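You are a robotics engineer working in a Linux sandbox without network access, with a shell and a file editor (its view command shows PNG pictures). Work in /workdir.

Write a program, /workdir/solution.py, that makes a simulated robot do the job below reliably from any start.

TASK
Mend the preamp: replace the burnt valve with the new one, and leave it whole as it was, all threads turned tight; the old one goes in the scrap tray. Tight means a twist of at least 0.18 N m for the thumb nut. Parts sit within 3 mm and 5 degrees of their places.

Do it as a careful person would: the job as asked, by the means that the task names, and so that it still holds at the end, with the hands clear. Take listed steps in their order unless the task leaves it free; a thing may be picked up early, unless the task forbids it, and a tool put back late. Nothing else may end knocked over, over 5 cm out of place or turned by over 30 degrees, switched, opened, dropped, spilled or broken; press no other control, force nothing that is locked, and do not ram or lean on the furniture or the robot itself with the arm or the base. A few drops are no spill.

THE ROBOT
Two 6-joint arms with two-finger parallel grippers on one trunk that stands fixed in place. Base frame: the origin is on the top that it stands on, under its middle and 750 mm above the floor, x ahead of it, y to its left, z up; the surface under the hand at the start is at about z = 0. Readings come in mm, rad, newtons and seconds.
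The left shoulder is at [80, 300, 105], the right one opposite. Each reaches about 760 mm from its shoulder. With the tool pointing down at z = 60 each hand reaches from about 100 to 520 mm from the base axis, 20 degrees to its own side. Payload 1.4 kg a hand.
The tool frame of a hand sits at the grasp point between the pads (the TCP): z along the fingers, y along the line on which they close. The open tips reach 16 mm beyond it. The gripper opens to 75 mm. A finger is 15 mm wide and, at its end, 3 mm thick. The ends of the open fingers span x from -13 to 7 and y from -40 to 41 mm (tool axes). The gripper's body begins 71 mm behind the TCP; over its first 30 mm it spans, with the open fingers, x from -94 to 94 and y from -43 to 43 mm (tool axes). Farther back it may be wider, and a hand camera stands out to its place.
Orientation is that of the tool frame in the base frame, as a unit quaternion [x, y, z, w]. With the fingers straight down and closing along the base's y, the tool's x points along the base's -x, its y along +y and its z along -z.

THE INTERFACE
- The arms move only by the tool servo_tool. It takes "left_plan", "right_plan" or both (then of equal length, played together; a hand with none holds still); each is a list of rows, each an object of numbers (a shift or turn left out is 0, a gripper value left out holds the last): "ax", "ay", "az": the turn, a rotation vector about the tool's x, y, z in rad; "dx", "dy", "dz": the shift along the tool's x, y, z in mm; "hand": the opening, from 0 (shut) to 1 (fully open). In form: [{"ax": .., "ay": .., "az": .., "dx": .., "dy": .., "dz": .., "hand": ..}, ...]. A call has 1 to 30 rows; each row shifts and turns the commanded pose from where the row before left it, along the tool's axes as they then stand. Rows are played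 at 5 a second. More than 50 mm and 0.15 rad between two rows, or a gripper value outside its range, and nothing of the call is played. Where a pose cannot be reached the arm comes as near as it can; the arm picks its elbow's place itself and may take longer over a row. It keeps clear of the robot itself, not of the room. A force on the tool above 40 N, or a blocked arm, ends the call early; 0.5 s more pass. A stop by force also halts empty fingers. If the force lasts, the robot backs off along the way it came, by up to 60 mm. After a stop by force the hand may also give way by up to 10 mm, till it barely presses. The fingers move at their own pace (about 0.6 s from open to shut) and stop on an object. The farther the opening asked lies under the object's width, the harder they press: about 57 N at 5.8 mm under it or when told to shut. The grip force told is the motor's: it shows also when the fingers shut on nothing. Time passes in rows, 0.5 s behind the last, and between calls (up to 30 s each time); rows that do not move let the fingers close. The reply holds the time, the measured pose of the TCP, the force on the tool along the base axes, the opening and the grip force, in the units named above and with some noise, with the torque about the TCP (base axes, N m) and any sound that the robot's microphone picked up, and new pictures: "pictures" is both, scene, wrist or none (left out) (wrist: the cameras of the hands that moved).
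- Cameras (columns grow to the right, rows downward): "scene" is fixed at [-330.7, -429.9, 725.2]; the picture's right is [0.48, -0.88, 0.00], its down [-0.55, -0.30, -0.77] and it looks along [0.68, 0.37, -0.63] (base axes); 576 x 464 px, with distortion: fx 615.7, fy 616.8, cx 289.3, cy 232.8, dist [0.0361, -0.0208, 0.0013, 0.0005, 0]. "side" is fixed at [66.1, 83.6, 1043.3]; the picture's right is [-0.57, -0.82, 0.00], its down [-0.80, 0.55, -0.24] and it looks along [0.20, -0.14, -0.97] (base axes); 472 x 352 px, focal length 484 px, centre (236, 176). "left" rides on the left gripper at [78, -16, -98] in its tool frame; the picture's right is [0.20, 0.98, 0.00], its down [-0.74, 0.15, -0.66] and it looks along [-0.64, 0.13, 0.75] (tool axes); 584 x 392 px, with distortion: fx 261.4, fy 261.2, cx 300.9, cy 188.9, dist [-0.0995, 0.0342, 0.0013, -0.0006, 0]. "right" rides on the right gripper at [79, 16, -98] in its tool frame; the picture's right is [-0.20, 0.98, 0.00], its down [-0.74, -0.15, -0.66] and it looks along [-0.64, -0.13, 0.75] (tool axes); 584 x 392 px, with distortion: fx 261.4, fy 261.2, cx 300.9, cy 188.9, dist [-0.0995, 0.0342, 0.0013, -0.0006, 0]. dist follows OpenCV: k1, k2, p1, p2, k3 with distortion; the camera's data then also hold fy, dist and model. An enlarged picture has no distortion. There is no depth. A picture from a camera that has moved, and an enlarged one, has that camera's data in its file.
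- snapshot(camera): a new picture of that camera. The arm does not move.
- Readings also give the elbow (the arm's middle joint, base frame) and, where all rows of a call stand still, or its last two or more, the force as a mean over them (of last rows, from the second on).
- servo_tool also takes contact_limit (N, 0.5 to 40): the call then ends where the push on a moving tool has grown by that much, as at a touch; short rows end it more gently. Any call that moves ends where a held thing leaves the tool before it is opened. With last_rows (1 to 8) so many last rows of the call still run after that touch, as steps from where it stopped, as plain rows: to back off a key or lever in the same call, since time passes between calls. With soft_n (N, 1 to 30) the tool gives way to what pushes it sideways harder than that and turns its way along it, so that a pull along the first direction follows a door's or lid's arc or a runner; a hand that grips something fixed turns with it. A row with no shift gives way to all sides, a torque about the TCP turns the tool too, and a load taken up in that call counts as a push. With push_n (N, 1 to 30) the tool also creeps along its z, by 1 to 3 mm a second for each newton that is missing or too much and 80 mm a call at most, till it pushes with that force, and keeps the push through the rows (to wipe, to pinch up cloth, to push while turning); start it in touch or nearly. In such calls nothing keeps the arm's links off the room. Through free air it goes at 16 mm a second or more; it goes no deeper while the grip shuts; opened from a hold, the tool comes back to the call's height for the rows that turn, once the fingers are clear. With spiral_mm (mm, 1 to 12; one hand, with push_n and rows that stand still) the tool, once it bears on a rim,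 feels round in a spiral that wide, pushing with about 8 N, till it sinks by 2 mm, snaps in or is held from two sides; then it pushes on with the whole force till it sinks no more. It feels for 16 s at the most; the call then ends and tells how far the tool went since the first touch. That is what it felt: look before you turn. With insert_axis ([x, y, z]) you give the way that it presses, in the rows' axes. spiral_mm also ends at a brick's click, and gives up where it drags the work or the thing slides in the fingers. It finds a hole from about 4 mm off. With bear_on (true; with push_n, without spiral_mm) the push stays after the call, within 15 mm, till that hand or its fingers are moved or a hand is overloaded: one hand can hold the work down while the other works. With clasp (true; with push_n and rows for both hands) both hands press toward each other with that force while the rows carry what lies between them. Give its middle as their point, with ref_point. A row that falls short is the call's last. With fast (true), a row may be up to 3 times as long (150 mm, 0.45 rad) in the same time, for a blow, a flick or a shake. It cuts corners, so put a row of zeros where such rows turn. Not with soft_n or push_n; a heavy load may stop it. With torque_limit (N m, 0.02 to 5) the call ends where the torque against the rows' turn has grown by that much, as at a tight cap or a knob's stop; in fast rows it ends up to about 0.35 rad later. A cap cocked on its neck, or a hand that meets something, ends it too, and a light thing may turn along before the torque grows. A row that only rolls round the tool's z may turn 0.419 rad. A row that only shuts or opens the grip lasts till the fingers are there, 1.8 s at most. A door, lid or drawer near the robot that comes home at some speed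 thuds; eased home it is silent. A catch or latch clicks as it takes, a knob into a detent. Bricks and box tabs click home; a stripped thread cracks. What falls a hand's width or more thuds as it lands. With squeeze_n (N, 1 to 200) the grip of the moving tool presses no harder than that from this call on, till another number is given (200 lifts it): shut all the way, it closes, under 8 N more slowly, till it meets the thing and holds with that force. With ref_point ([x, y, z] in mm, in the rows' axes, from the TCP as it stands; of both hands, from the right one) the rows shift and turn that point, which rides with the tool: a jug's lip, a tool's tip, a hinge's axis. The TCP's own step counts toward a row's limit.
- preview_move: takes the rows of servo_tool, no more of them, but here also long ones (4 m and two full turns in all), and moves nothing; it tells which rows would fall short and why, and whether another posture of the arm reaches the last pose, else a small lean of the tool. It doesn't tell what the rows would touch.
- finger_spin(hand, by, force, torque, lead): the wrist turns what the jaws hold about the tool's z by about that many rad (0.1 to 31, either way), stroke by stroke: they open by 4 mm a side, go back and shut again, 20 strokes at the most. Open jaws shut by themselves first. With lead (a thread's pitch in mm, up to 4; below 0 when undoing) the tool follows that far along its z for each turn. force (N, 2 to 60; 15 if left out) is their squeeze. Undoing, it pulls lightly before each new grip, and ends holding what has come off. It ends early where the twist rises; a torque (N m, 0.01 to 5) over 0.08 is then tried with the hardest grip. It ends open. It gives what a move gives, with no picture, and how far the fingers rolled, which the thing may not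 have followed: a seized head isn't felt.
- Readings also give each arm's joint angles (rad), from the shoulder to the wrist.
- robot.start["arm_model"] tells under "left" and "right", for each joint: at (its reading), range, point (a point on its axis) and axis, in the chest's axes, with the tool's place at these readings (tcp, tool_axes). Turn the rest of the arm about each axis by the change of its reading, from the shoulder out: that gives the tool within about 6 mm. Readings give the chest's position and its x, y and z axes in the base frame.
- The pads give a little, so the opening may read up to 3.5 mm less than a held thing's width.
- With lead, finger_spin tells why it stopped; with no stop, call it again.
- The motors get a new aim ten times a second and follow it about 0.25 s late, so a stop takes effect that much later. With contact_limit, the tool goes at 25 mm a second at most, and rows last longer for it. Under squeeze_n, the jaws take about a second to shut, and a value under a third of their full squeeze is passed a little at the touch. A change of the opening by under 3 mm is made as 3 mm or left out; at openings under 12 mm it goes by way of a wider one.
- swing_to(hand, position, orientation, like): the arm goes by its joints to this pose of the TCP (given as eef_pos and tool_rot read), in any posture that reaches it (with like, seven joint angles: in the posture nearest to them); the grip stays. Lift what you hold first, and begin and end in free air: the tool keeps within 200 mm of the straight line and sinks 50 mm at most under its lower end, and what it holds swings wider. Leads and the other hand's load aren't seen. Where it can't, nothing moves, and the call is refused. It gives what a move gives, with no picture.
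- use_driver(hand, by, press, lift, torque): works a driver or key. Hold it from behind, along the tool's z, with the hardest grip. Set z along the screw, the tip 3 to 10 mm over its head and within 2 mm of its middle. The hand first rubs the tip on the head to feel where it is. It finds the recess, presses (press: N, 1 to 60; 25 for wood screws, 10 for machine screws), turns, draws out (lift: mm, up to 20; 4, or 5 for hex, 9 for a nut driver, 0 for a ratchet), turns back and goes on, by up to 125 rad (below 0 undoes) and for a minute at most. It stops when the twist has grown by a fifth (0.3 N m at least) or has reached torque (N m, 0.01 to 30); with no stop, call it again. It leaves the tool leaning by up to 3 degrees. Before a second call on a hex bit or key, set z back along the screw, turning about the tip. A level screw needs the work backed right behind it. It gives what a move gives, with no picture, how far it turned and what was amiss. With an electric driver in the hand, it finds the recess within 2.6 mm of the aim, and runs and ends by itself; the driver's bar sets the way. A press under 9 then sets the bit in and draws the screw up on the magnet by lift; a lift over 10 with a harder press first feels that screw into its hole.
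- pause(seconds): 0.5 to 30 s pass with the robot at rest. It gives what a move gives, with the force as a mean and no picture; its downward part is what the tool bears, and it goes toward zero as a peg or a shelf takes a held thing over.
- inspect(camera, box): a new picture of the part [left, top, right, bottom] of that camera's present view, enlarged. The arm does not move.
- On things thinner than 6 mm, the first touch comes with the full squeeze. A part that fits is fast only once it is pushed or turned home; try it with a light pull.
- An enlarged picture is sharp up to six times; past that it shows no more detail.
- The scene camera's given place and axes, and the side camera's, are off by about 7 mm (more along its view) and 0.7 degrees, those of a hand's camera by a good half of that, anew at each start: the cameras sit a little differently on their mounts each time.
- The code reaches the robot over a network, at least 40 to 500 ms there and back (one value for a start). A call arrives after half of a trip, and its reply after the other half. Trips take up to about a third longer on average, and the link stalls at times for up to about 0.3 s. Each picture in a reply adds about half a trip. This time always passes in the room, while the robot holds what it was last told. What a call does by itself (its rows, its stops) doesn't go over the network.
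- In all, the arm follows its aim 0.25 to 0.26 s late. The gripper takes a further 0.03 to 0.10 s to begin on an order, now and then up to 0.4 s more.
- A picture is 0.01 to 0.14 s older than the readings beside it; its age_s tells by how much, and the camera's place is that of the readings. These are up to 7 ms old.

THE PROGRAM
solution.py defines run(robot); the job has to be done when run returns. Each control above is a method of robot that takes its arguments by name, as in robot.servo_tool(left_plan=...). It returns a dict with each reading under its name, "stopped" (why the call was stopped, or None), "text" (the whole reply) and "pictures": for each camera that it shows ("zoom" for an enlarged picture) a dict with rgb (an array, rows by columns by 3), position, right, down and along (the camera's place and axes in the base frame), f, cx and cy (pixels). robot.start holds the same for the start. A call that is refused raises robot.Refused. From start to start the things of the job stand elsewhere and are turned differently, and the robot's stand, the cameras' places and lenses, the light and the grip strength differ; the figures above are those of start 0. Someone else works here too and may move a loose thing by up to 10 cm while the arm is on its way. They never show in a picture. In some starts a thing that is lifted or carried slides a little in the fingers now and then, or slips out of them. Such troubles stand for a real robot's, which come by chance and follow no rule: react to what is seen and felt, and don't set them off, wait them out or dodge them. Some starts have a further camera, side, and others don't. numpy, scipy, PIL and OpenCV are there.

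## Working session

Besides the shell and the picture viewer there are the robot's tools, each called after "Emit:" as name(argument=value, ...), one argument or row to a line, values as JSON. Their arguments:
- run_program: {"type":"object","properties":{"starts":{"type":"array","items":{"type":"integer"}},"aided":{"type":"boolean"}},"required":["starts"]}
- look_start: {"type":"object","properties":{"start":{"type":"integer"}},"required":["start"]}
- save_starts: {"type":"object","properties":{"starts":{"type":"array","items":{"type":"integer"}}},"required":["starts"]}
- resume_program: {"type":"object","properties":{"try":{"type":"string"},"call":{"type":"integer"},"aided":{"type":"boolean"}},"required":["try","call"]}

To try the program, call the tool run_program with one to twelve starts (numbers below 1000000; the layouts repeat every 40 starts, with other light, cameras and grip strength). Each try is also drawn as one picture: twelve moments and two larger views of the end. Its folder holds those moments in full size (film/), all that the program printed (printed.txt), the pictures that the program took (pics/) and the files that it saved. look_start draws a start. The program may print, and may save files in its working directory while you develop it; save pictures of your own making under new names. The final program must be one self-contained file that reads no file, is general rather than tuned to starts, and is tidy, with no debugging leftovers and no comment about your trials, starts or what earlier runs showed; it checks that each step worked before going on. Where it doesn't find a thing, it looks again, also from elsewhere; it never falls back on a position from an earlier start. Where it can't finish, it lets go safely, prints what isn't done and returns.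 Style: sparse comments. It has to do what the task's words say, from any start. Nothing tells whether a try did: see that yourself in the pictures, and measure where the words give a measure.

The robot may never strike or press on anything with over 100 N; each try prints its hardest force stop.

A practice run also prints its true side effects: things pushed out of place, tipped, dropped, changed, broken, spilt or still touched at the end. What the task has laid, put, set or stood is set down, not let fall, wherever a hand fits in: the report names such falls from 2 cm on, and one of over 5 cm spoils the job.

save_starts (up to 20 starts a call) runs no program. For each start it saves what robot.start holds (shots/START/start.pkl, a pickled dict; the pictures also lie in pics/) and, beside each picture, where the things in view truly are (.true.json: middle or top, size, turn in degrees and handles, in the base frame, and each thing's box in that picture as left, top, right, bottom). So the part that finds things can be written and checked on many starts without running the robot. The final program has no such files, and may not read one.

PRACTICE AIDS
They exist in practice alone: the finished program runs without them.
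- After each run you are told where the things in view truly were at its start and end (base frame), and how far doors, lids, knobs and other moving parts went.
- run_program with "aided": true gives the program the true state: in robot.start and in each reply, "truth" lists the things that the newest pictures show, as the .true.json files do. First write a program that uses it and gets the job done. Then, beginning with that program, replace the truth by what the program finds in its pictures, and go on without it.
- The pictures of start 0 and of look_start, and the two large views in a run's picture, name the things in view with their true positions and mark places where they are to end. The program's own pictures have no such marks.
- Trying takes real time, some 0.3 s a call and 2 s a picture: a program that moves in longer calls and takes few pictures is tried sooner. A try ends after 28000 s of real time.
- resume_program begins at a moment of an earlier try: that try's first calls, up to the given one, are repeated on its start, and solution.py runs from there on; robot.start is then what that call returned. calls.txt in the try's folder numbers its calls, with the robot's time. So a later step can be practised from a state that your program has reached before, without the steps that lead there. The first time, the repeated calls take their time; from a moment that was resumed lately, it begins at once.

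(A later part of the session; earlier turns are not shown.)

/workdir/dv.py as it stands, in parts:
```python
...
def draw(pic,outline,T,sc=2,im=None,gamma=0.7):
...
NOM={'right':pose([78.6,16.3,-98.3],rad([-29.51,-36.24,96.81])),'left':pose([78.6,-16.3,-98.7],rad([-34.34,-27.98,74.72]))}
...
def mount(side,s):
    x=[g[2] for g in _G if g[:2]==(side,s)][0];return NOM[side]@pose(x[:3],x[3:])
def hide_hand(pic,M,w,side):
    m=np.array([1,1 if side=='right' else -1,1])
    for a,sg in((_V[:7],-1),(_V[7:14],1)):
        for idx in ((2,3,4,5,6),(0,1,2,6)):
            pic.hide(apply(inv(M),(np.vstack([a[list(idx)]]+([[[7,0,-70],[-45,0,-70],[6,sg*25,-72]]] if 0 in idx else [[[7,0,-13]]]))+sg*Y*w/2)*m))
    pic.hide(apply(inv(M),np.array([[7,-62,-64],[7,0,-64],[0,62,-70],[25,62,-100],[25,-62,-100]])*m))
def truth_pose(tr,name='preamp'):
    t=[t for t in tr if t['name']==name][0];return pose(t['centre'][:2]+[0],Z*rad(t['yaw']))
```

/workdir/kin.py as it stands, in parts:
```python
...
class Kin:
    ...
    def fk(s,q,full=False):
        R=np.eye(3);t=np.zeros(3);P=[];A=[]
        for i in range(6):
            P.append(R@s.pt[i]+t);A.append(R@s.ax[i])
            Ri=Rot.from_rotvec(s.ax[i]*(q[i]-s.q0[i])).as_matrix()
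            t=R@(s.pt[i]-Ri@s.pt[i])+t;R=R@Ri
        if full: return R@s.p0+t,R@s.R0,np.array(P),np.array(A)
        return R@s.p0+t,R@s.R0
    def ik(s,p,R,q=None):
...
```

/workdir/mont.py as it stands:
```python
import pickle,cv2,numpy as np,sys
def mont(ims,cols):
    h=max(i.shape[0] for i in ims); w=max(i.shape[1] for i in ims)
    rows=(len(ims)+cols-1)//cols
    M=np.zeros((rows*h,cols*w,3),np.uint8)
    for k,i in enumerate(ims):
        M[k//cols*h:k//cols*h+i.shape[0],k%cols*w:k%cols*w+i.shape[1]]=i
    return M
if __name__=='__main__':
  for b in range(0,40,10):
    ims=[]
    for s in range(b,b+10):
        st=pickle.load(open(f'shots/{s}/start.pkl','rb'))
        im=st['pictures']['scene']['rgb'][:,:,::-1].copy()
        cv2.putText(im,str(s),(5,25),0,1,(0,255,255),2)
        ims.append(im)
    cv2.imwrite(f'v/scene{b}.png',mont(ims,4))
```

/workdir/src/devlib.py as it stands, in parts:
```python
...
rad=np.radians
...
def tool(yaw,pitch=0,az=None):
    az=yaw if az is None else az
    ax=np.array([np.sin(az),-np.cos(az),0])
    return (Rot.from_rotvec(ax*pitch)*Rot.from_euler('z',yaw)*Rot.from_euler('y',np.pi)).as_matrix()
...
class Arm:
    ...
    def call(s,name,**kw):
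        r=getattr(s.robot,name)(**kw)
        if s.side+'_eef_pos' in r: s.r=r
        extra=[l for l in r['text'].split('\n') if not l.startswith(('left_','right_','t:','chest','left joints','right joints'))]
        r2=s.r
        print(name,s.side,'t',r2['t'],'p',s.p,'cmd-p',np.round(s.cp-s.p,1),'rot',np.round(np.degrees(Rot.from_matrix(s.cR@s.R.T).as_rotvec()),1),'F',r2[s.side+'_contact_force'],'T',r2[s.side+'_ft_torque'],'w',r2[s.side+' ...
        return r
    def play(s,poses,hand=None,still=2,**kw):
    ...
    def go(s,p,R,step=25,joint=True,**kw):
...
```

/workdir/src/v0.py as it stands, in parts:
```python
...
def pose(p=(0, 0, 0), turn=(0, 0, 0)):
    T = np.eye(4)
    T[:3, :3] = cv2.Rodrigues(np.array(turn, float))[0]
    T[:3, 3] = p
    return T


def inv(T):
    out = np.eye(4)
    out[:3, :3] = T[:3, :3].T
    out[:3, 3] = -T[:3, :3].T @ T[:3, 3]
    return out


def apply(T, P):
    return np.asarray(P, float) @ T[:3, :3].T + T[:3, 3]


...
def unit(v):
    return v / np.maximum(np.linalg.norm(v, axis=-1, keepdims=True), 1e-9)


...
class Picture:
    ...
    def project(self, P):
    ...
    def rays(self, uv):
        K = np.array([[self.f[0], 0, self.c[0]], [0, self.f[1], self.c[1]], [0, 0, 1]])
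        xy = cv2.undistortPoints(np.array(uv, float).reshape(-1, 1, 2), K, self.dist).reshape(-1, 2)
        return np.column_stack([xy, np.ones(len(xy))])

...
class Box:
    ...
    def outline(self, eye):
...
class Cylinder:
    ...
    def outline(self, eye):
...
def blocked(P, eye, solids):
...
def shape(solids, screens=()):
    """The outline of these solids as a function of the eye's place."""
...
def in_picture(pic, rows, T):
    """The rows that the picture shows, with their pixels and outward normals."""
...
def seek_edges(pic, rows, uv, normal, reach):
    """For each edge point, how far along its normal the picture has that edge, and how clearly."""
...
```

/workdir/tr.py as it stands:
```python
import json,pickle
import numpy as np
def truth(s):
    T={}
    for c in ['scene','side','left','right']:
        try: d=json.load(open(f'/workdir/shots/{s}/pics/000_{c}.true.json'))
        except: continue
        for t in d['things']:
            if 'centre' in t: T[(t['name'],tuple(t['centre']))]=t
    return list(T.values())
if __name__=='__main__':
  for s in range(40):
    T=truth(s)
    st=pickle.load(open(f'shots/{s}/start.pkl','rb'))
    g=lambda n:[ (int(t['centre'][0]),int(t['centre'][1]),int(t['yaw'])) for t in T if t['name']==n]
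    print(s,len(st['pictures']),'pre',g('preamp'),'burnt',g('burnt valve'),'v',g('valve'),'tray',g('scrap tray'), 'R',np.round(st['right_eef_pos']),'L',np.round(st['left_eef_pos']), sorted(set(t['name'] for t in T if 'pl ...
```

View /workdir/v/a.png

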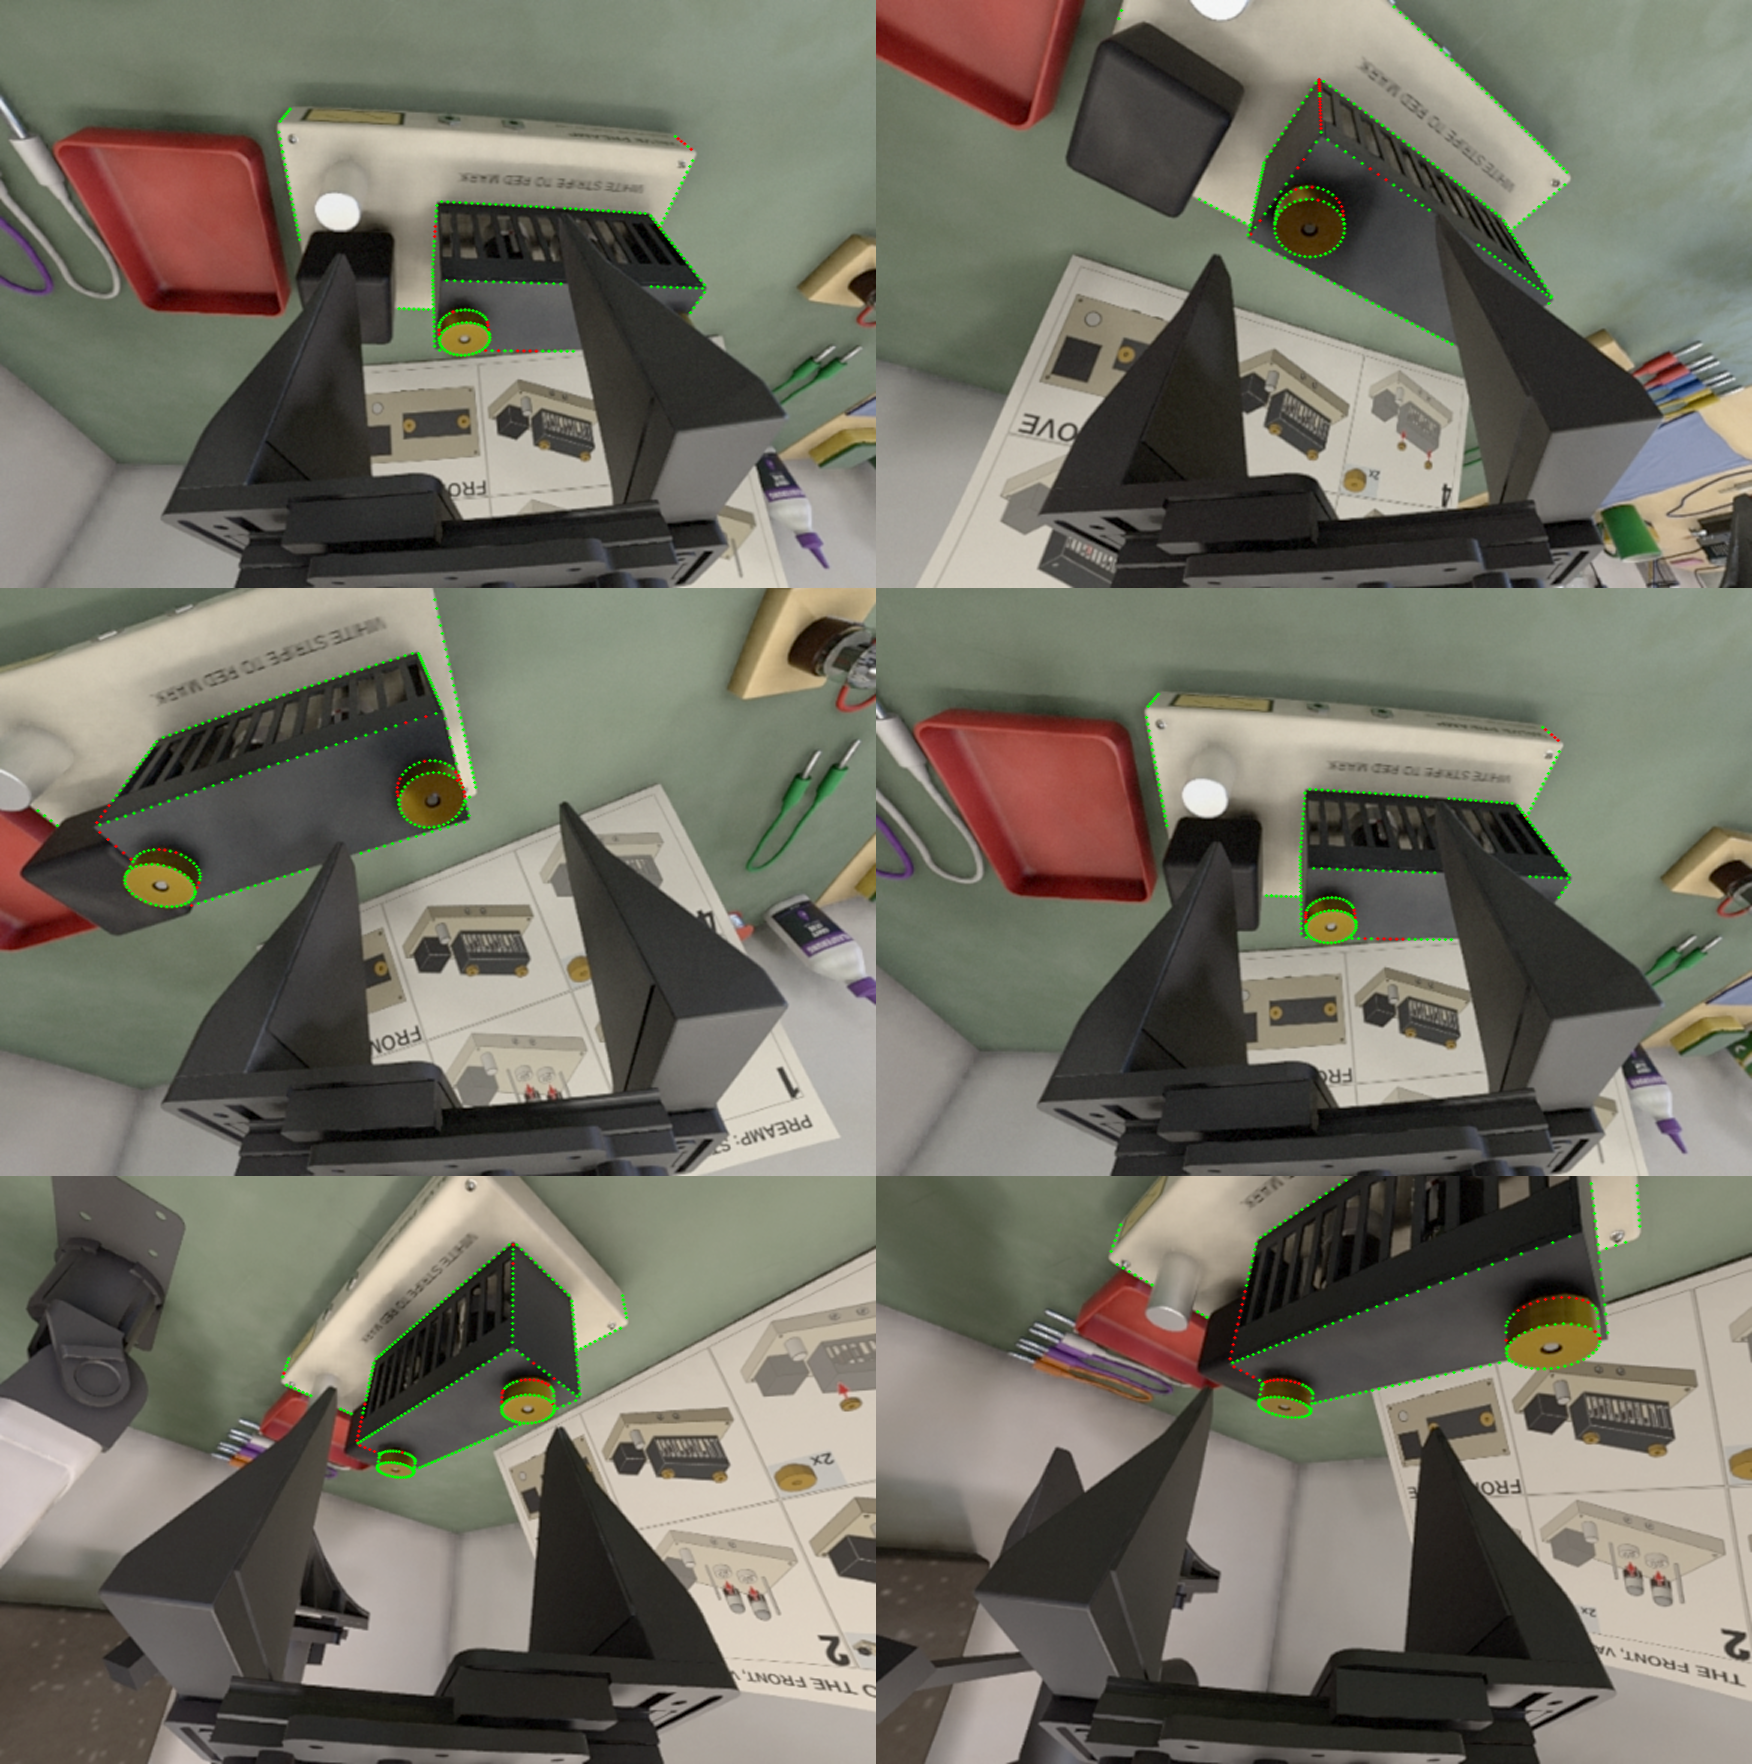

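```bash
cd /workdir; cat > ana1.py <<'E'
from dv import *
from kin import Kin
from scipy.optimize import least_squares
import tr
D=pickle.load(open('pre.pkl','rb'))
for s in (1,8,9):
    st=pickle.load(open(f'shots/{s}/start.pkl','rb'))
    K=Kin(st['arm_model']['right'],np.array(st['chest position']))
    W=truth_pose(tr.truth(s));M=mount('right',s)
    for s_,tag,side,e,T in D:
        if s_!=s or side!='right':continue
        q=np.array(e['read']['right_joint angles'])[K.idx]
        qc=K.ik(*e['cmd'],q)[0]
        p,R=K.fk(q)
        C=Picture(e['pic']).stated@inv(NOM['right'])
        Tt=W@inv(T)@inv(M);qt=K.ik(Tt[:3,3],Tt[:3,:3],q)[0]
        print(s,tag.ljust(4),'cmd-q',np.degrees(qc-q),'eef-fk',e['read']['right_eef_pos']-p,'cam-fk',C[:3,3]-p,'true-q',np.degrees(qt-q))
E
python3 ana1.py
```

```text
1 ov1  cmd-q [ 0.32 -0.16 -0.12  0.6   0.1   0.19] eef-fk [ 0.13  0.17 -0.04] cam-fk [-0.71  0.32 -0.21] true-q [-3.01  3.28 -1.66  3.11 -0.45 -2.82]
1 ov2  cmd-q [ 0.34  0.44 -0.95  0.08  0.27  0.62] eef-fk [-0.17  0.29  0.42] cam-fk [-0.84  0.19 -0.02] true-q [-3.4   2.7  -1.37  3.52 -0.21 -3.26]
1 n1   cmd-q [-0.42  1.05 -1.55  0.08 -0.01 -0.43] eef-fk [-0.15  0.01  0.4 ] cam-fk [-0.8   0.19  0.12] true-q [-2.16  3.35 -2.44  3.81 -0.47 -2.15]
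1 n1c  cmd-q [ 0.42  0.44 -0.56 -0.02  0.1  -0.33] eef-fk [-0.12  0.51  0.08] cam-fk [-0.67  0.48 -0.28] true-q [-2.66  3.47 -2.54  3.97 -0.4  -2.49]
1 n1   cmd-q [-0.3  -0.73  0.45 -0.03 -0.01  0.6 ] eef-fk [-0.01 -0.01  0.21] cam-fk [-0.89  0.06 -0.21] true-q [-2.15  3.41 -2.48  3.77 -0.48 -2.29]
1 n1d  cmd-q [-0.19 -0.59  0.47 -0.07 -0.01  0.63] eef-fk [0.05 0.24 0.19] cam-fk [-0.9   0.24  0.1 ] true-q [-2.07  3.43 -2.33  3.56 -0.5  -2.22]
1 n1   cmd-q [ 0.27  0.47 -0.64  0.08 -0.01 -0.43] eef-fk [-0.22 -0.11  0.08] cam-fk [-1.01 -0.17 -0.05] true-q [-2.48  3.29 -2.37  3.76 -0.49 -2.26]
1 n2   cmd-q [ 0.27  0.94 -1.26 -0.03 -0.36  0.57] eef-fk [ 0.32  0.11 -0.08] cam-fk [-0.51  0.42 -0.14] true-q [-2.8   3.03 -2.24  4.53 -0.42 -2.56]
1 c2   cmd-q [ 0.15 -0.37  0.28 -0.5   0.04 -0.57] eef-fk [-0.05 -0.22  0.25] cam-fk [-0.66 -0.   -0.39] true-q [-3.32  2.71 -1.11  3.88 -1.16 -3.17]
1 ov1  cmd-q [ 0.03 -0.79  0.8   0.19  0.27  0.71] eef-fk [-0.05  0.26  0.35] cam-fk [-0.98  0.34  0.23] true-q [-2.6   3.26 -1.73  3.2  -0.45 -2.74]
8 ov1  cmd-q [ 0.31 -0.31  0.29  0.34  0.28  0.42] eef-fk [-0.77 -0.31  0.27] cam-fk [-0.08 -1.08  0.19] true-q [ 0.16 -1.89  1.38 -1.55 -1.63  1.48]
8 ov2  cmd-q [ 0.34  0.47 -0.65 -0.46  0.22  0.63] eef-fk [0.26 0.08 0.42] cam-fk [ 0.72 -0.73  0.22] true-q [ 0.46 -1.75  1.49 -1.74 -1.43  1.85]
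8 n1   cmd-q [-0.21  0.54 -0.81 -0.32 -0.01 -0.43] eef-fk [-0.26 -0.28  0.28] cam-fk [ 0.42 -0.81 -0.04] true-q [ 0.08 -2.14  2.13 -2.17 -1.52  1.23]
8 n1c  cmd-q [ 0.21  0.22 -0.17 -0.29 -0.01 -0.68] eef-fk [-0.26 -0.3   0.23] cam-fk [ 0.02 -1.37 -0.32] true-q [ 0.14 -1.89  1.97 -2.   -1.39  1.69]
8 n1   cmd-q [-0.21 -0.26  0.22 -0.32 -0.01  0.37] eef-fk [-0.24 -0.26  0.2 ] cam-fk [ 0.46 -1.23  0.01] true-q [ 0.03 -2.16  2.19 -2.21 -1.53  1.13]
8 n1d  cmd-q [-0.23 -0.68  0.32 -0.29 -0.01  0.61] eef-fk [ 0.12 -0.29  0.3 ] cam-fk [ 0.71 -1.21  0.39] true-q [-0.15 -2.27  2.12 -2.17 -1.51  1.07]
8 n1   cmd-q [ 0.37  0.66 -0.81 -0.26 -0.01 -0.31] eef-fk [-0.21  0.17 -0.02] cam-fk [ 0.39 -0.84  0.03] true-q [-0.27 -2.13  2.15 -2.22 -1.54  1.3 ]
8 n2   cmd-q [ 0.32  0.52 -0.62 -0.12 -0.07  0.6 ] eef-fk [-0.19 -0.26 -0.07] cam-fk [ 0.29 -1.21 -0.16] true-q [ 0.34 -1.81  2.28 -2.25 -1.04  1.78]
8 c2   cmd-q [ 0.04 -0.73  0.69 -0.5  -0.36 -0.62] eef-fk [ 0.21 -0.15 -0.23] cam-fk [ 0.58 -0.96 -0.33] true-q [ 0.82 -1.44  1.2  -1.41 -0.71  2.2 ]
8 ov1  cmd-q [-0.1  -0.31  0.41  0.51  0.62  0.82] eef-fk [-0.07  0.15  0.12] cam-fk [ 0.32 -0.79 -0.11] true-q [ 0.52 -1.87  1.38 -1.63 -1.6   1.56]
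9 ov1  cmd-q [ 0.19 -0.4   0.31  0.58  0.28  0.3 ] eef-fk [0.31 0.01 0.32] cam-fk [ 0.8  -0.06  0.02] true-q [ 0.25  0.49 -0.14  0.41  1.27  1.34]
9 ov2  cmd-q [ 0.33  0.71 -1.03  0.06 -0.01  0.44] eef-fk [ 0.08  0.07 -0.02] cam-fk [ 0.86 -0.12  0.04] true-q [0.27 0.35 0.12 0.46 1.6  1.23]
9 n1   cmd-q [-0.22  0.39 -0.85  0.26 -0.18 -0.22] eef-fk [-0.25 -0.19  0.24] cam-fk [ 0.47 -0.34  0.1 ] true-q [ 0.18  0.21 -0.01  0.48  1.18  1.05]
9 n1c  cmd-q [ 0.09  0.51 -0.72  0.25 -0.18 -0.29] eef-fk [-0.11  0.12  0.13] cam-fk [ 0.75 -0.35 -0.08] true-q [ 0.12  0.58 -0.31  0.56  1.31  1.35]
9 n1   cmd-q [-0.28 -0.07 -0.05  0.26 -0.12  0.29] eef-fk [-0.39 -0.03 -0.01] cam-fk [ 0.25 -0.29 -0.23] true-q [ 0.23  0.36 -0.05  0.5   1.06  1.05]
9 n1d  cmd-q [-0.12 -0.68  0.15  0.22 -0.12  0.54] eef-fk [0.04 0.27 0.58] cam-fk [0.87 0.1  0.44] true-q [ 0.17  0.69 -0.34  0.62  0.97  0.85]
9 n1   cmd-q [ 0.12  0.62 -0.74  0.32 -0.12 -0.63] eef-fk [-0.05  0.22 -0.16] cam-fk [ 0.82 -0.2  -0.09] true-q [-0.12  0.29  0.01  0.35  1.03  1.08]
9 n2   cmd-q [-0.09  0.4  -0.57 -0.07 -0.33  0.06] eef-fk [-0.13 -0.09  0.17] cam-fk [ 0.99 -0.47 -0.11] true-q [-0.06  0.73 -0.31  0.81  1.59  1.04]
9 c2   cmd-q [-0.02 -0.48  0.31 -0.34 -0.4  -0.42] eef-fk [0.37 0.25 0.31] cam-fk [1.08 0.02 0.25] true-q [ 0.35  0.8  -0.35  0.82  1.67  1.29]
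9 ov1  cmd-q [-0.5  -0.28  0.02  0.58  0.28  0.01] eef-fk [-0.25  0.3   0.54] cam-fk [ 0.73 -0.26  0.08] true-q [ 0.59  0.45 -0.1   0.44  1.19  1.35]
```

```bash
cd /workdir; sed -i "s/^        print(name,s.side/        log(name,s.side/" src/devlib.py; cat >> src/devlib.py <<'E'
np.set_printoptions(precision=2,suppress=True,linewidth=200)
def log(*a):
    with open('log.txt','a') as f: print(*a,file=f)
E
cat > src/e1.py <<'E'
def run(robot):
    R=Arm(robot,'right')
    R.go(R.p+[0,0,25],R.R)
    R.go([280,-300,160],tool(0))
    R.go([300,-330,130],tool(0))
    q0=R.K.ik(R.cp,R.cR,R.q)[0]
    def to(d,still=0,tag=''):
        q=q0+rad(d)*np.array([1,1,-1,1,1,1])
        R.play([R.K.fk(q)],still=still)
        log('#',tag,d,still,np.degrees(R.q-q0)*[1,1,-1,1,1,1],'lag',np.degrees(q-R.q)*[1,1,-1,1,1,1])
    for d in (2,2,2.2,2.4,2.6,2.0,1.5,1.2,1.0,0.8,0.6,0.4,0.2,0,-2,-2): to(d)
    to(-2,10);to(0);to(0,10)
    for rep,(amps,hold) in enumerate((([1.6,-1.3,1.1,-0.9,0.7,-0.5,0.3,0],1),([1.4,-1.2,1.0,-0.85,0.7,-0.55,0.4,-0.2,0],2))):
      for sg in(1,-1):
        to(3*sg);to(0)
        R.play([R.K.fk(q0+rad(a)*np.array([.4,.8,-.8,.5,.5,.6])) for a in amps for _ in range(hold)],still=0)
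        log('# dither',hold,np.degrees(R.q-q0),R.p-R.cp)
E
cat src/devlib.py src/e1.py > solution.py
```

```text
(no output)
```

Emit:
run_program(
  starts=[1,8],
)

```text
start 1: the program ran to its end; ended at 46 s after 34 calls; force stops 0; side effects: none; picture: runs/006_start1/film.png
truly, at the start (base frame, mm): preamp middle [256.0, -152.0, 64.0], turned -94.0 degrees; valve cage middle [259.0, -112.0, 75.0], turned -94.0 degrees; valve middle [285.0, 221.0, 42.0], turned -101.0 degrees; thumb nut middle [263.0, -51.0, 121.0], turned -94.0 degrees; thumb nut middle [255.0, -173.0, 121.0], turned -94.0 degrees; scrap tray inside top [288.0, -372.0, 4.0], turned -88.0 degrees; green plug middle [452.0, 309.0, 7.0], turned -90.0 degrees; red lead middle [334.0, 329.0, 4.0]; green plug middle [452.0, 349.0, 7.0], turned -90.0 degrees; blue lead middle [334.0, 389.0, 4.0]; valve holder middle [285.0, 221.0, 10.0], turned -101.0 degrees; scrap tray middle [288.0, -372.0, 15.0], turned -88.0 degrees; red plug middle [242.0, 309.0, 7.0], turned -90.0 degrees; green lead middle [545.0, 329.0, 4.0]; red plug middle [242.0, 349.0, 7.0], turned -90.0 degrees; blue plug middle [242.0, 369.0, 7.0], turned -90.0 degrees
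truly, at the end (base frame, mm): preamp middle [256.0, -152.0, 64.0], turned -94.0 degrees; valve cage middle [259.0, -112.0, 75.0], turned -94.0 degrees; valve middle [285.0, 221.0, 42.0], turned -101.0 degrees; thumb nut middle [263.0, -51.0, 121.0], turned -94.0 degrees; thumb nut middle [255.0, -173.0, 121.0], turned -94.0 degrees; scrap tray inside top [288.0, -372.0, 4.0], turned -88.0 degrees; green plug middle [452.0, 309.0, 7.0], turned -90.0 degrees; red lead middle [334.0, 329.0, 4.0]; green plug middle [452.0, 349.0, 7.0], turned -90.0 degrees; scrap tray middle [288.0, -372.0, 15.0], turned -88.0 degrees; blue lead middle [334.0, 389.0, 4.0]; valve holder middle [285.0, 221.0, 10.0], turned -101.0 degrees; red plug middle [242.0, 309.0, 7.0], turned -90.0 degrees; green lead middle [545.0, 329.0, 4.0]; red plug middle [242.0, 349.0, 7.0], turned -90.0 degrees; white plug middle [242.0, -461.0, 7.0], turned -90.0 degrees

start 8: the program ran to its end; ended at 44 s after 34 calls; force stops 0; side effects: none; picture: runs/006_start8/film.png
truly, at the start (base frame, mm): preamp middle [275.0, -154.0, 64.0], turned -88.0 degrees; valve cage middle [274.0, -114.0, 75.0], turned -88.0 degrees; valve middle [273.0, -88.0, 73.0], turned -88.0 degrees; valve middle [301.0, 227.0, 42.0], turned -95.0 degrees; thumb nut middle [272.0, -53.0, 121.0], turned -88.0 degrees; thumb nut middle [276.0, -175.0, 121.0], turned -88.0 degrees; burnt valve middle [274.0, -140.0, 73.0], turned -88.0 degrees; scrap tray inside top [300.0, -368.0, 4.0], turned -90.0 degrees; green plug middle [452.0, 309.0, 7.0], turned -90.0 degrees; red lead middle [334.0, 329.0, 4.0]; green plug middle [452.0, 349.0, 7.0], turned -90.0 degrees; valve holder middle [301.0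, 227.0, 10.0], turned -95.0 degrees; blue lead middle [334.0, 389.0, 4.0]; scrap tray middle [300.0, -368.0, 15.0], turned -90.0 degrees; red plug middle [242.0, 309.0, 7.0], turned -90.0 degrees; red plug middle [242.0, 349.0, 7.0], turned -90.0 degrees
truly, at the end (base frame, mm): preamp middle [275.0, -154.0, 64.0], turned -88.0 degrees; valve cage middle [274.0, -114.0, 75.0], turned -88.0 degrees; valve middle [273.0, -88.0, 73.0], turned -88.0 degrees; valve middle [301.0, 227.0, 42.0], turned -95.0 degrees; thumb nut middle [272.0, -53.0, 121.0], turned -88.0 degrees; thumb nut middle [276.0, -175.0, 121.0], turned -88.0 degrees; burnt valve middle [274.0, -140.0, 73.0], turned -88.0 degrees; scrap tray inside top [300.0, -368.0, 4.0], turned -90.0 degrees; green plug middle [452.0, 309.0, 7.0], turned -90.0 degrees; scrap tray middle [300.0, -368.0, 15.0], turned -90.0 degrees; red lead middle [334.0, 329.0, 4.0]; green plug middle [452.0, 349.0, 7.0], turned -90.0 degrees; valve holder middle [301.0, 227.0, 10.0], turned -95.0 degrees; blue lead middle [334.0, 389.0, 4.0]; red plug middle [242.0, 309.0, 7.0], turned -90.0 degrees; white plug middle [242.0, -461.0, 7.0], turned -90.0 degrees
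UNREACHABLE [ 396.2 -295.   145.3] 5.297546646778625e-05 -0.003503047249922675 [0.01 0.47 1.17 1.54 1.56 0.01]
```

```bash
cd /workdir; grep -h '^#' runs/006*/log.txt
```

```text
#  2 0 [1.89 1.29 1.18 1.69 1.79 2.13] lag [ 0.11  0.71  0.82  0.31  0.21 -0.13]
#  2 0 [1.89 1.29 1.18 1.58 1.79 2.01] lag [ 0.11  0.71  0.82  0.42  0.21 -0.01]
#  2.2 0 [1.89 1.4  1.3  1.75 1.68 2.01] lag [0.31 0.8  0.9  0.45 0.52 0.19]
#  2.4 0 [2.41 2.03 1.75 2.09 2.31 2.41] lag [-0.01  0.37  0.65  0.31  0.09 -0.01]
#  2.6 0 [2.52 2.03 1.87 2.09 2.31 2.41] lag [0.08 0.57 0.73 0.51 0.29 0.19]
#  2.0 0 [2.29 2.03 1.87 1.98 2.19 2.41] lag [-0.29 -0.03  0.13  0.02 -0.19 -0.41]
#  1.5 0 [1.6  1.92 1.87 1.75 1.79 1.84] lag [-0.1  -0.42 -0.37 -0.25 -0.29 -0.34]
#  1.2 0 [1.6  1.81 1.47 1.35 1.68 1.61] lag [-0.4  -0.61 -0.27 -0.15 -0.48 -0.41]
#  1.0 0 [1.09 1.69 1.47 1.46 1.22 1.32] lag [-0.09 -0.69 -0.47 -0.46 -0.22 -0.32]
#  0.8 0 [1.09 1.69 1.47 1.46 1.27 1.32] lag [-0.29 -0.89 -0.67 -0.66 -0.47 -0.52]
#  0.6 0 [1.03 1.52 1.3  1.35 1.22 1.32] lag [-0.43 -0.92 -0.7  -0.75 -0.62 -0.72]
#  0.4 0 [0.8  0.72 0.49 0.66 0.93 0.69] lag [-0.4  -0.32 -0.09 -0.26 -0.53 -0.29]
#  0.2 0 [0.69 0.72 0.49 0.66 0.93 0.64] lag [-0.49 -0.52 -0.29 -0.46 -0.73 -0.44]
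#  0 0 [0.23 0.6  0.38 0.37 0.42 0.35] lag [-0.23 -0.6  -0.38 -0.37 -0.42 -0.35]
#  -2 0 [-1.49 -1.29 -1.4  -1.46 -1.42 -1.25] lag [-0.51 -0.71 -0.6  -0.54 -0.58 -0.75]
#  -2 0 [-1.49 -1.4  -1.51 -1.52 -1.42 -1.6 ] lag [-0.51 -0.6  -0.49 -0.48 -0.58 -0.4 ]
#  -2 10 [-1.49 -1.4  -1.51 -1.52 -1.42 -1.6 ] lag [-0.51 -0.6  -0.49 -0.48 -0.58 -0.4 ]
#  0 0 [-0.29 -0.49 -0.71 -0.43 -0.21 -0.45] lag [0.29 0.49 0.71 0.43 0.21 0.45]
#  0 10 [-0.29 -0.49 -0.65 -0.43 -0.27 -0.45] lag [0.29 0.49 0.65 0.43 0.27 0.45]
#  3 0 [2.81 2.32 2.16 2.26 2.88 2.53] lag [0.19 0.68 0.84 0.74 0.12 0.47]
#  0 0 [0.4  0.83 0.49 0.26 0.53 0.35] lag [-0.4  -0.83 -0.49 -0.26 -0.53 -0.35]
# dither 1 [ 0.34  0.2   0.02 -0.03  0.3   0.01] [ 0.4  0.5 -0.9]
#  -3 0 [-2.46 -2.38 -2.31 -2.44 -2.39 -2.46] lag [-0.54 -0.62 -0.69 -0.56 -0.61 -0.54]
#  0 0 [-0.06 -0.77 -0.54 -0.32 -0.21 -0.28] lag [0.06 0.77 0.54 0.32 0.21 0.28]
# dither 1 [-0.06  0.09 -0.15  0.09  0.01  0.01] [ 0.5 -0.3  0.3]
#  3 0 [2.64 2.32 1.98 2.09 2.59 2.64] lag [0.36 0.68 1.02 0.91 0.41 0.36]
#  0 0 [0.23 0.83 0.55 0.37 0.3  0.01] lag [-0.23 -0.83 -0.55 -0.37 -0.3  -0.01]
# dither 2 [ 0.   -0.09  0.14  0.14  0.13  0.01] [-1.4  0.2  0. ]
#  -3 0 [-2.81 -2.61 -2.83 -2.72 -2.39 -2.57] lag [-0.19 -0.39 -0.17 -0.28 -0.61 -0.43]
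#  0 0 [-0.29 -0.89 -1.05 -0.66 -0.27 -0.39] lag [0.29 0.89 1.05 0.66 0.27 0.39]
# dither 2 [-0.06  0.03  0.02 -0.03  0.13 -0.16] [-0.2 -0.6  0.1]
#  2 0 [1.52 1.54 1.07 1.55 1.38 1.23] lag [0.48 0.46 0.93 0.45 0.62 0.77]
#  2 0 [1.75 1.54 1.19 1.55 1.5  1.34] lag [0.25 0.46 0.81 0.45 0.5  0.66]
#  2.2 0 [1.75 1.54 1.19 1.55 1.5  1.34] lag [0.45 0.66 1.01 0.65 0.7  0.86]
#  2.4 0 [2.04 2.06 1.76 2.07 1.79 1.92] lag [0.36 0.34 0.64 0.33 0.61 0.48]
#  2.6 0 [2.32 2.51 2.28 2.47 2.01 2.03] lag [0.28 0.09 0.32 0.13 0.59 0.57]
#  2.0 0 [2.04 2.46 2.28 2.24 1.9  1.92] lag [-0.04 -0.46 -0.28 -0.24  0.1   0.08]
#  1.5 0 [1.87 2.06 1.7  1.67 1.79 1.92] lag [-0.37 -0.56 -0.2  -0.17 -0.29 -0.42]
#  1.2 0 [1.64 2.06 1.7  1.67 1.5  1.75] lag [-0.44 -0.86 -0.5  -0.47 -0.3  -0.55]
#  1.0 0 [1.35 2.06 1.7  1.67 1.38 1.63] lag [-0.35 -1.06 -0.7  -0.67 -0.38 -0.63]
#  0.8 0 [1.12 1.43 1.19 1.15 1.27 1.23] lag [-0.32 -0.63 -0.39 -0.35 -0.47 -0.43]
#  0.6 0 [0.95 1.43 1.19 1.15 0.98 1.12] lag [-0.35 -0.83 -0.59 -0.55 -0.38 -0.52]
#  0.4 0 [0.43 1.02 0.9  0.75 0.7  0.66] lag [-0.03 -0.62 -0.5  -0.35 -0.3  -0.26]
#  0.2 0 [0.43 0.91 0.9  0.75 0.7  0.66] lag [-0.23 -0.71 -0.7  -0.55 -0.5  -0.46]
#  0 0 [0.26 0.91 0.79 0.75 0.52 0.66] lag [-0.26 -0.91 -0.79 -0.75 -0.52 -0.66]
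#  -2 0 [-1.57 -1.55 -1.62 -1.65 -1.31 -1.58] lag [-0.43 -0.45 -0.38 -0.35 -0.69 -0.42]
#  -2 0 [-1.57 -1.5  -1.62 -1.65 -1.31 -1.58] lag [-0.43 -0.5  -0.38 -0.35 -0.69 -0.42]
#  -2 10 [-1.57 -1.55 -1.62 -1.65 -1.31 -1.58] lag [-0.43 -0.45 -0.38 -0.35 -0.69 -0.42]
#  0 0 [-0.37 -0.29 -0.42 -0.28 -0.51 -0.55] lag [0.37 0.29 0.42 0.28 0.51 0.55]
#  0 10 [-0.37 -0.29 -0.42 -0.28 -0.51 -0.55] lag [0.37 0.29 0.42 0.28 0.51 0.55]
#  3 0 [2.67 2.74 2.68 2.93 2.47 2.55] lag [0.33 0.26 0.32 0.07 0.53 0.45]
#  0 0 [0.38 0.91 0.56 0.35 0.41 0.54] lag [-0.38 -0.91 -0.56 -0.35 -0.41 -0.54]
# dither 1 [-0.03  0.22  0.13  0.07 -0.11  0.03] [-0.9  0.2 -1. ]
#  -3 0 [-2.78 -2.3  -2.31 -2.57 -2.68 -2.55] lag [-0.22 -0.7  -0.69 -0.43 -0.32 -0.45]
#  0 0 [-0.43 -0.75 -0.93 -0.45 -0.51 -0.55] lag [0.43 0.75 0.93 0.45 0.51 0.55]
# dither 1 [ 0.03  0.22  0.01  0.12 -0.22 -0.26] [-0.4  0.6 -0.4]
#  3 0 [2.67 2.34 2.11 2.47 2.59 2.26] lag [0.33 0.66 0.89 0.53 0.41 0.74]
#  0 0 [0.43 0.74 0.39 0.24 0.58 0.43] lag [-0.43 -0.74 -0.39 -0.24 -0.58 -0.43]
# dither 2 [ 0.03  0.11  0.24 -0.16  0.12  0.03] [-0.3 -0.  -1.3]
#  -3 0 [-2.78 -2.3  -2.31 -2.46 -2.4  -2.44] lag [-0.22 -0.7  -0.69 -0.54 -0.6  -0.56]
#  0 0 [-0.25 -0.75 -1.05 -0.68 -0.39 -0.43] lag [0.25 0.75 1.05 0.68 0.39 0.43]
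# dither 2 [-0.03  0.05  0.3  -0.28  0.01 -0.03] [-0.5 -0.  -1.5]
```

```bash
cd /workdir; cat >> dv.py <<'E'
def bundle(views,make,p,sig,reaches=(4,3,2,2),pose_sig=(5,2),verbose=True):
    """views: [pics,T]; make(p)->solids,screens"""
    p=np.array(p,float);p0=p.copy();sig=np.array(sig,float);n=len(p)
    for reach in reaches:
        H=np.diag(1/sig**2);g=-(p-p0)/sig**2;keep=[];allr=[]
        for v in views:
            T=v[1];eye=inv(T)[:3,3];sol,scr=make(p)
            base=[s.outline(eye) for s in sol]
            vis=np.concatenate([~blocked(b[:,:3],eye,[o for o in list(sol)+list(scr) if o is not s]) for b,s in zip(base,sol)])
            rows=np.vstack(base);dP=[]
            for k in range(n):
                for h in (1e-3,-1e-3):
                    pp=p.copy();pp[k]+=h;r2=np.vstack([s.outline(eye) for s in make(pp)[0]])
                    if r2.shape==rows.shape:dP.append((r2[:,:3]-rows[:,:3])/h);break
                else:dP.append(0*rows[:,:3])
            JJ=[];oo=[];cc=[]
            for pic in v[0]:
                r,uv,nn=in_picture(pic,np.c_[rows,np.arange(len(rows))][vis],T);idx=r[:,12].astype(int);r=r[:,:12]
                if len(r)==0:continue
                o,c=seek_edges(pic,r,uv,nn,reach)
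                J=[((pic.project(apply(T,r[:,:3]+0.01*d[idx]))-uv)*nn).sum(1)/0.01 for d in dP]
                J+=[((pic.project(apply(T@pose(d[:3],d[3:]),r[:,:3]))-uv)*nn).sum(1)/d.sum() for d in np.diag([.01]*3+[1e-4]*3)]
                JJ.append(np.array(J).T);oo.append(o);cc.append(c)
            J=np.vstack(JJ);o=np.concatenate(oo);c=np.concatenate(cc)
            w=c/(1+(o/(reach/3))**2)**2;allr.append(o[c>.3])
            A=J.T@(J*w[:,None]);b=J.T@(w*o)
            Ai=np.linalg.inv(A[n:,n:]+np.diag(1/np.r_[[pose_sig[0]]*3,[rad(pose_sig[1])]*3]**2))
            H+=A[:n,:n]-A[:n,n:]@Ai@A[n:,:n];g+=b[:n]-A[:n,n:]@Ai@b[n:];keep.append((Ai,A[n:,:n],b[n:]))
        d=np.linalg.solve(H,g);p+=d
        for v,(Ai,B,b) in zip(views,keep):
            x=Ai@(b-B@d);v[1]=v[1]@pose(x[:3],x[3:])
    if verbose:print('mad',np.median(np.abs(np.concatenate(allr))),'\n',p,'\n',np.sqrt(np.diag(np.linalg.inv(H)))*0.3)
    return p
def onplane(pic,T,uv,z):
    C=inv(T);d=pic.rays(uv)@C[:3,:3].T;return C[:3,3]+d*((z-C[2,3])/d[:,2])[:,None]
E
cat > cal2.py <<'E'
from dv import *
D=pickle.load(open('pre.pkl','rb'))
views=[]
for s,tag,side,e,T in D:
    if (s,tag)==(2,'l5'):continue
    pic=Picture(e['pic']);hide_hand(pic,mount(side,s),75,side);views.append([[pic],T,(s,tag)])
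def tri(obs):
    A=np.zeros((3,3));b=np.zeros(3)
    for tag,uv in obs:
        v=[v for v in views if v[2]==(8,tag)][0];C=inv(v[1]);d=unit(C[:3,:3]@v[0][0].rays([np.array(uv)/1.5])[0]);Q=np.eye(3)-np.outer(d,d);A+=Q;b+=Q@C[:3,3]
    return np.linalg.solve(A,b)
print('cap top',tri([('ov1',(337,210)),('l5',(1167-876,1314-1176))]))
print('trafo FL top',tri([('n1c',(1234-876,118)),('ov1',(394,265))]),'BL',tri([('n1c',(1182-876,217)),('ov1',(392,343))]))
v=[v for v in views if v[2]==(8,'n1c')][0]
for z in (82,86,90):print(onplane(v[0][0],v[1],np.array([(1234-876,118),(1182-876,217),(1065-876,165),(1103-876,50)])/1.5,z))
E
python3 cal2.py
```

```text
cap top [ 91.64 -41.78  72.81]
trafo FL top [61.54  4.44 64.12] BL [61.72 50.93 90.93]
[[ 62.42  -2.86  82.  ]
 [ 61.39  57.69  82.  ]
 [119.37  61.16  82.  ]
 [117.89   1.57  82.  ]]
[[ 62.55  -4.47  86.  ]
 [ 61.54  54.66  86.  ]
 [118.17  58.05  86.  ]
 [116.72  -0.15  86.  ]]
[[ 62.68  -6.08  90.  ]
 [ 61.69  51.63  90.  ]
 [116.97  54.94  90.  ]
 [115.55  -1.86  90.  ]]
```

```bash
cd /workdir; cat >> cal2.py <<'E'
def make(p):
    hx,hy,r,zc,cy,ct,nr,n0,n1,tx0,tx1,ty0,ty1,tz,trr,kx,ky,kr,kz,cx0,cx1=p
    return [Box((-hx,-hy,2),(hx,hy,36),LIGHT,r,creases=False,foot=False),Box((cx0,-cy,zc),(cx1,cy,ct),DARK),Cylinder(-101,0,nr,n0,n1,BRASS),Cylinder(21,0,nr,n0,n1,BRASS),
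      Box((tx0,ty0,36-trr),(tx1,ty1,tz),DARK,trr,creases=False,foot=False),Cylinder(kx,ky,kr,36,kz,ANY,foot=False,sides=False)],[]
p0=[130,75,3,36,28,114,13.2,120,129,61,119,-3,58,86,5,92,-42,12,73,-115,35]
sig=[2,2,2,1,1,1,1,2,1,5,5,5,5,6,3,4,4,2,4,1,1]
p=bundle(views,make,p0,sig,reaches=(6,6,5,4,3,3,2,2,2,2))
ims=[draw(v[0][0],shape(*make(p)),v[1],1.5) for v in views if v[2] in((8,'ov1'),(8,'n1c'),(9,'n1'),(8,'l5'))]
cv2.imwrite('v/a.png',mont(ims,2))
E
time python3 cal2.py | tail -4
```

```text
 [115.55  -1.86  90.  ]]
mad 0.11913826965941822 
 [ 130.19   74.98    2.64   35.87   27.75  113.95   13.22  119.26  129.17   62.49  120.01   -4.67   59.93   87.79    6.02   91.09  -42.2    11.94   76.45 -114.9    34.88] 
 [0.03 0.02 0.1  0.06 0.01 0.06 0.   0.06 0.06 0.03 0.06 0.05 0.07 0.08 0.15 0.03 0.02 0.01 0.07 0.01 0.01]
real	0m26.666s
user	0m25.798s
sys	0m0.295s
```

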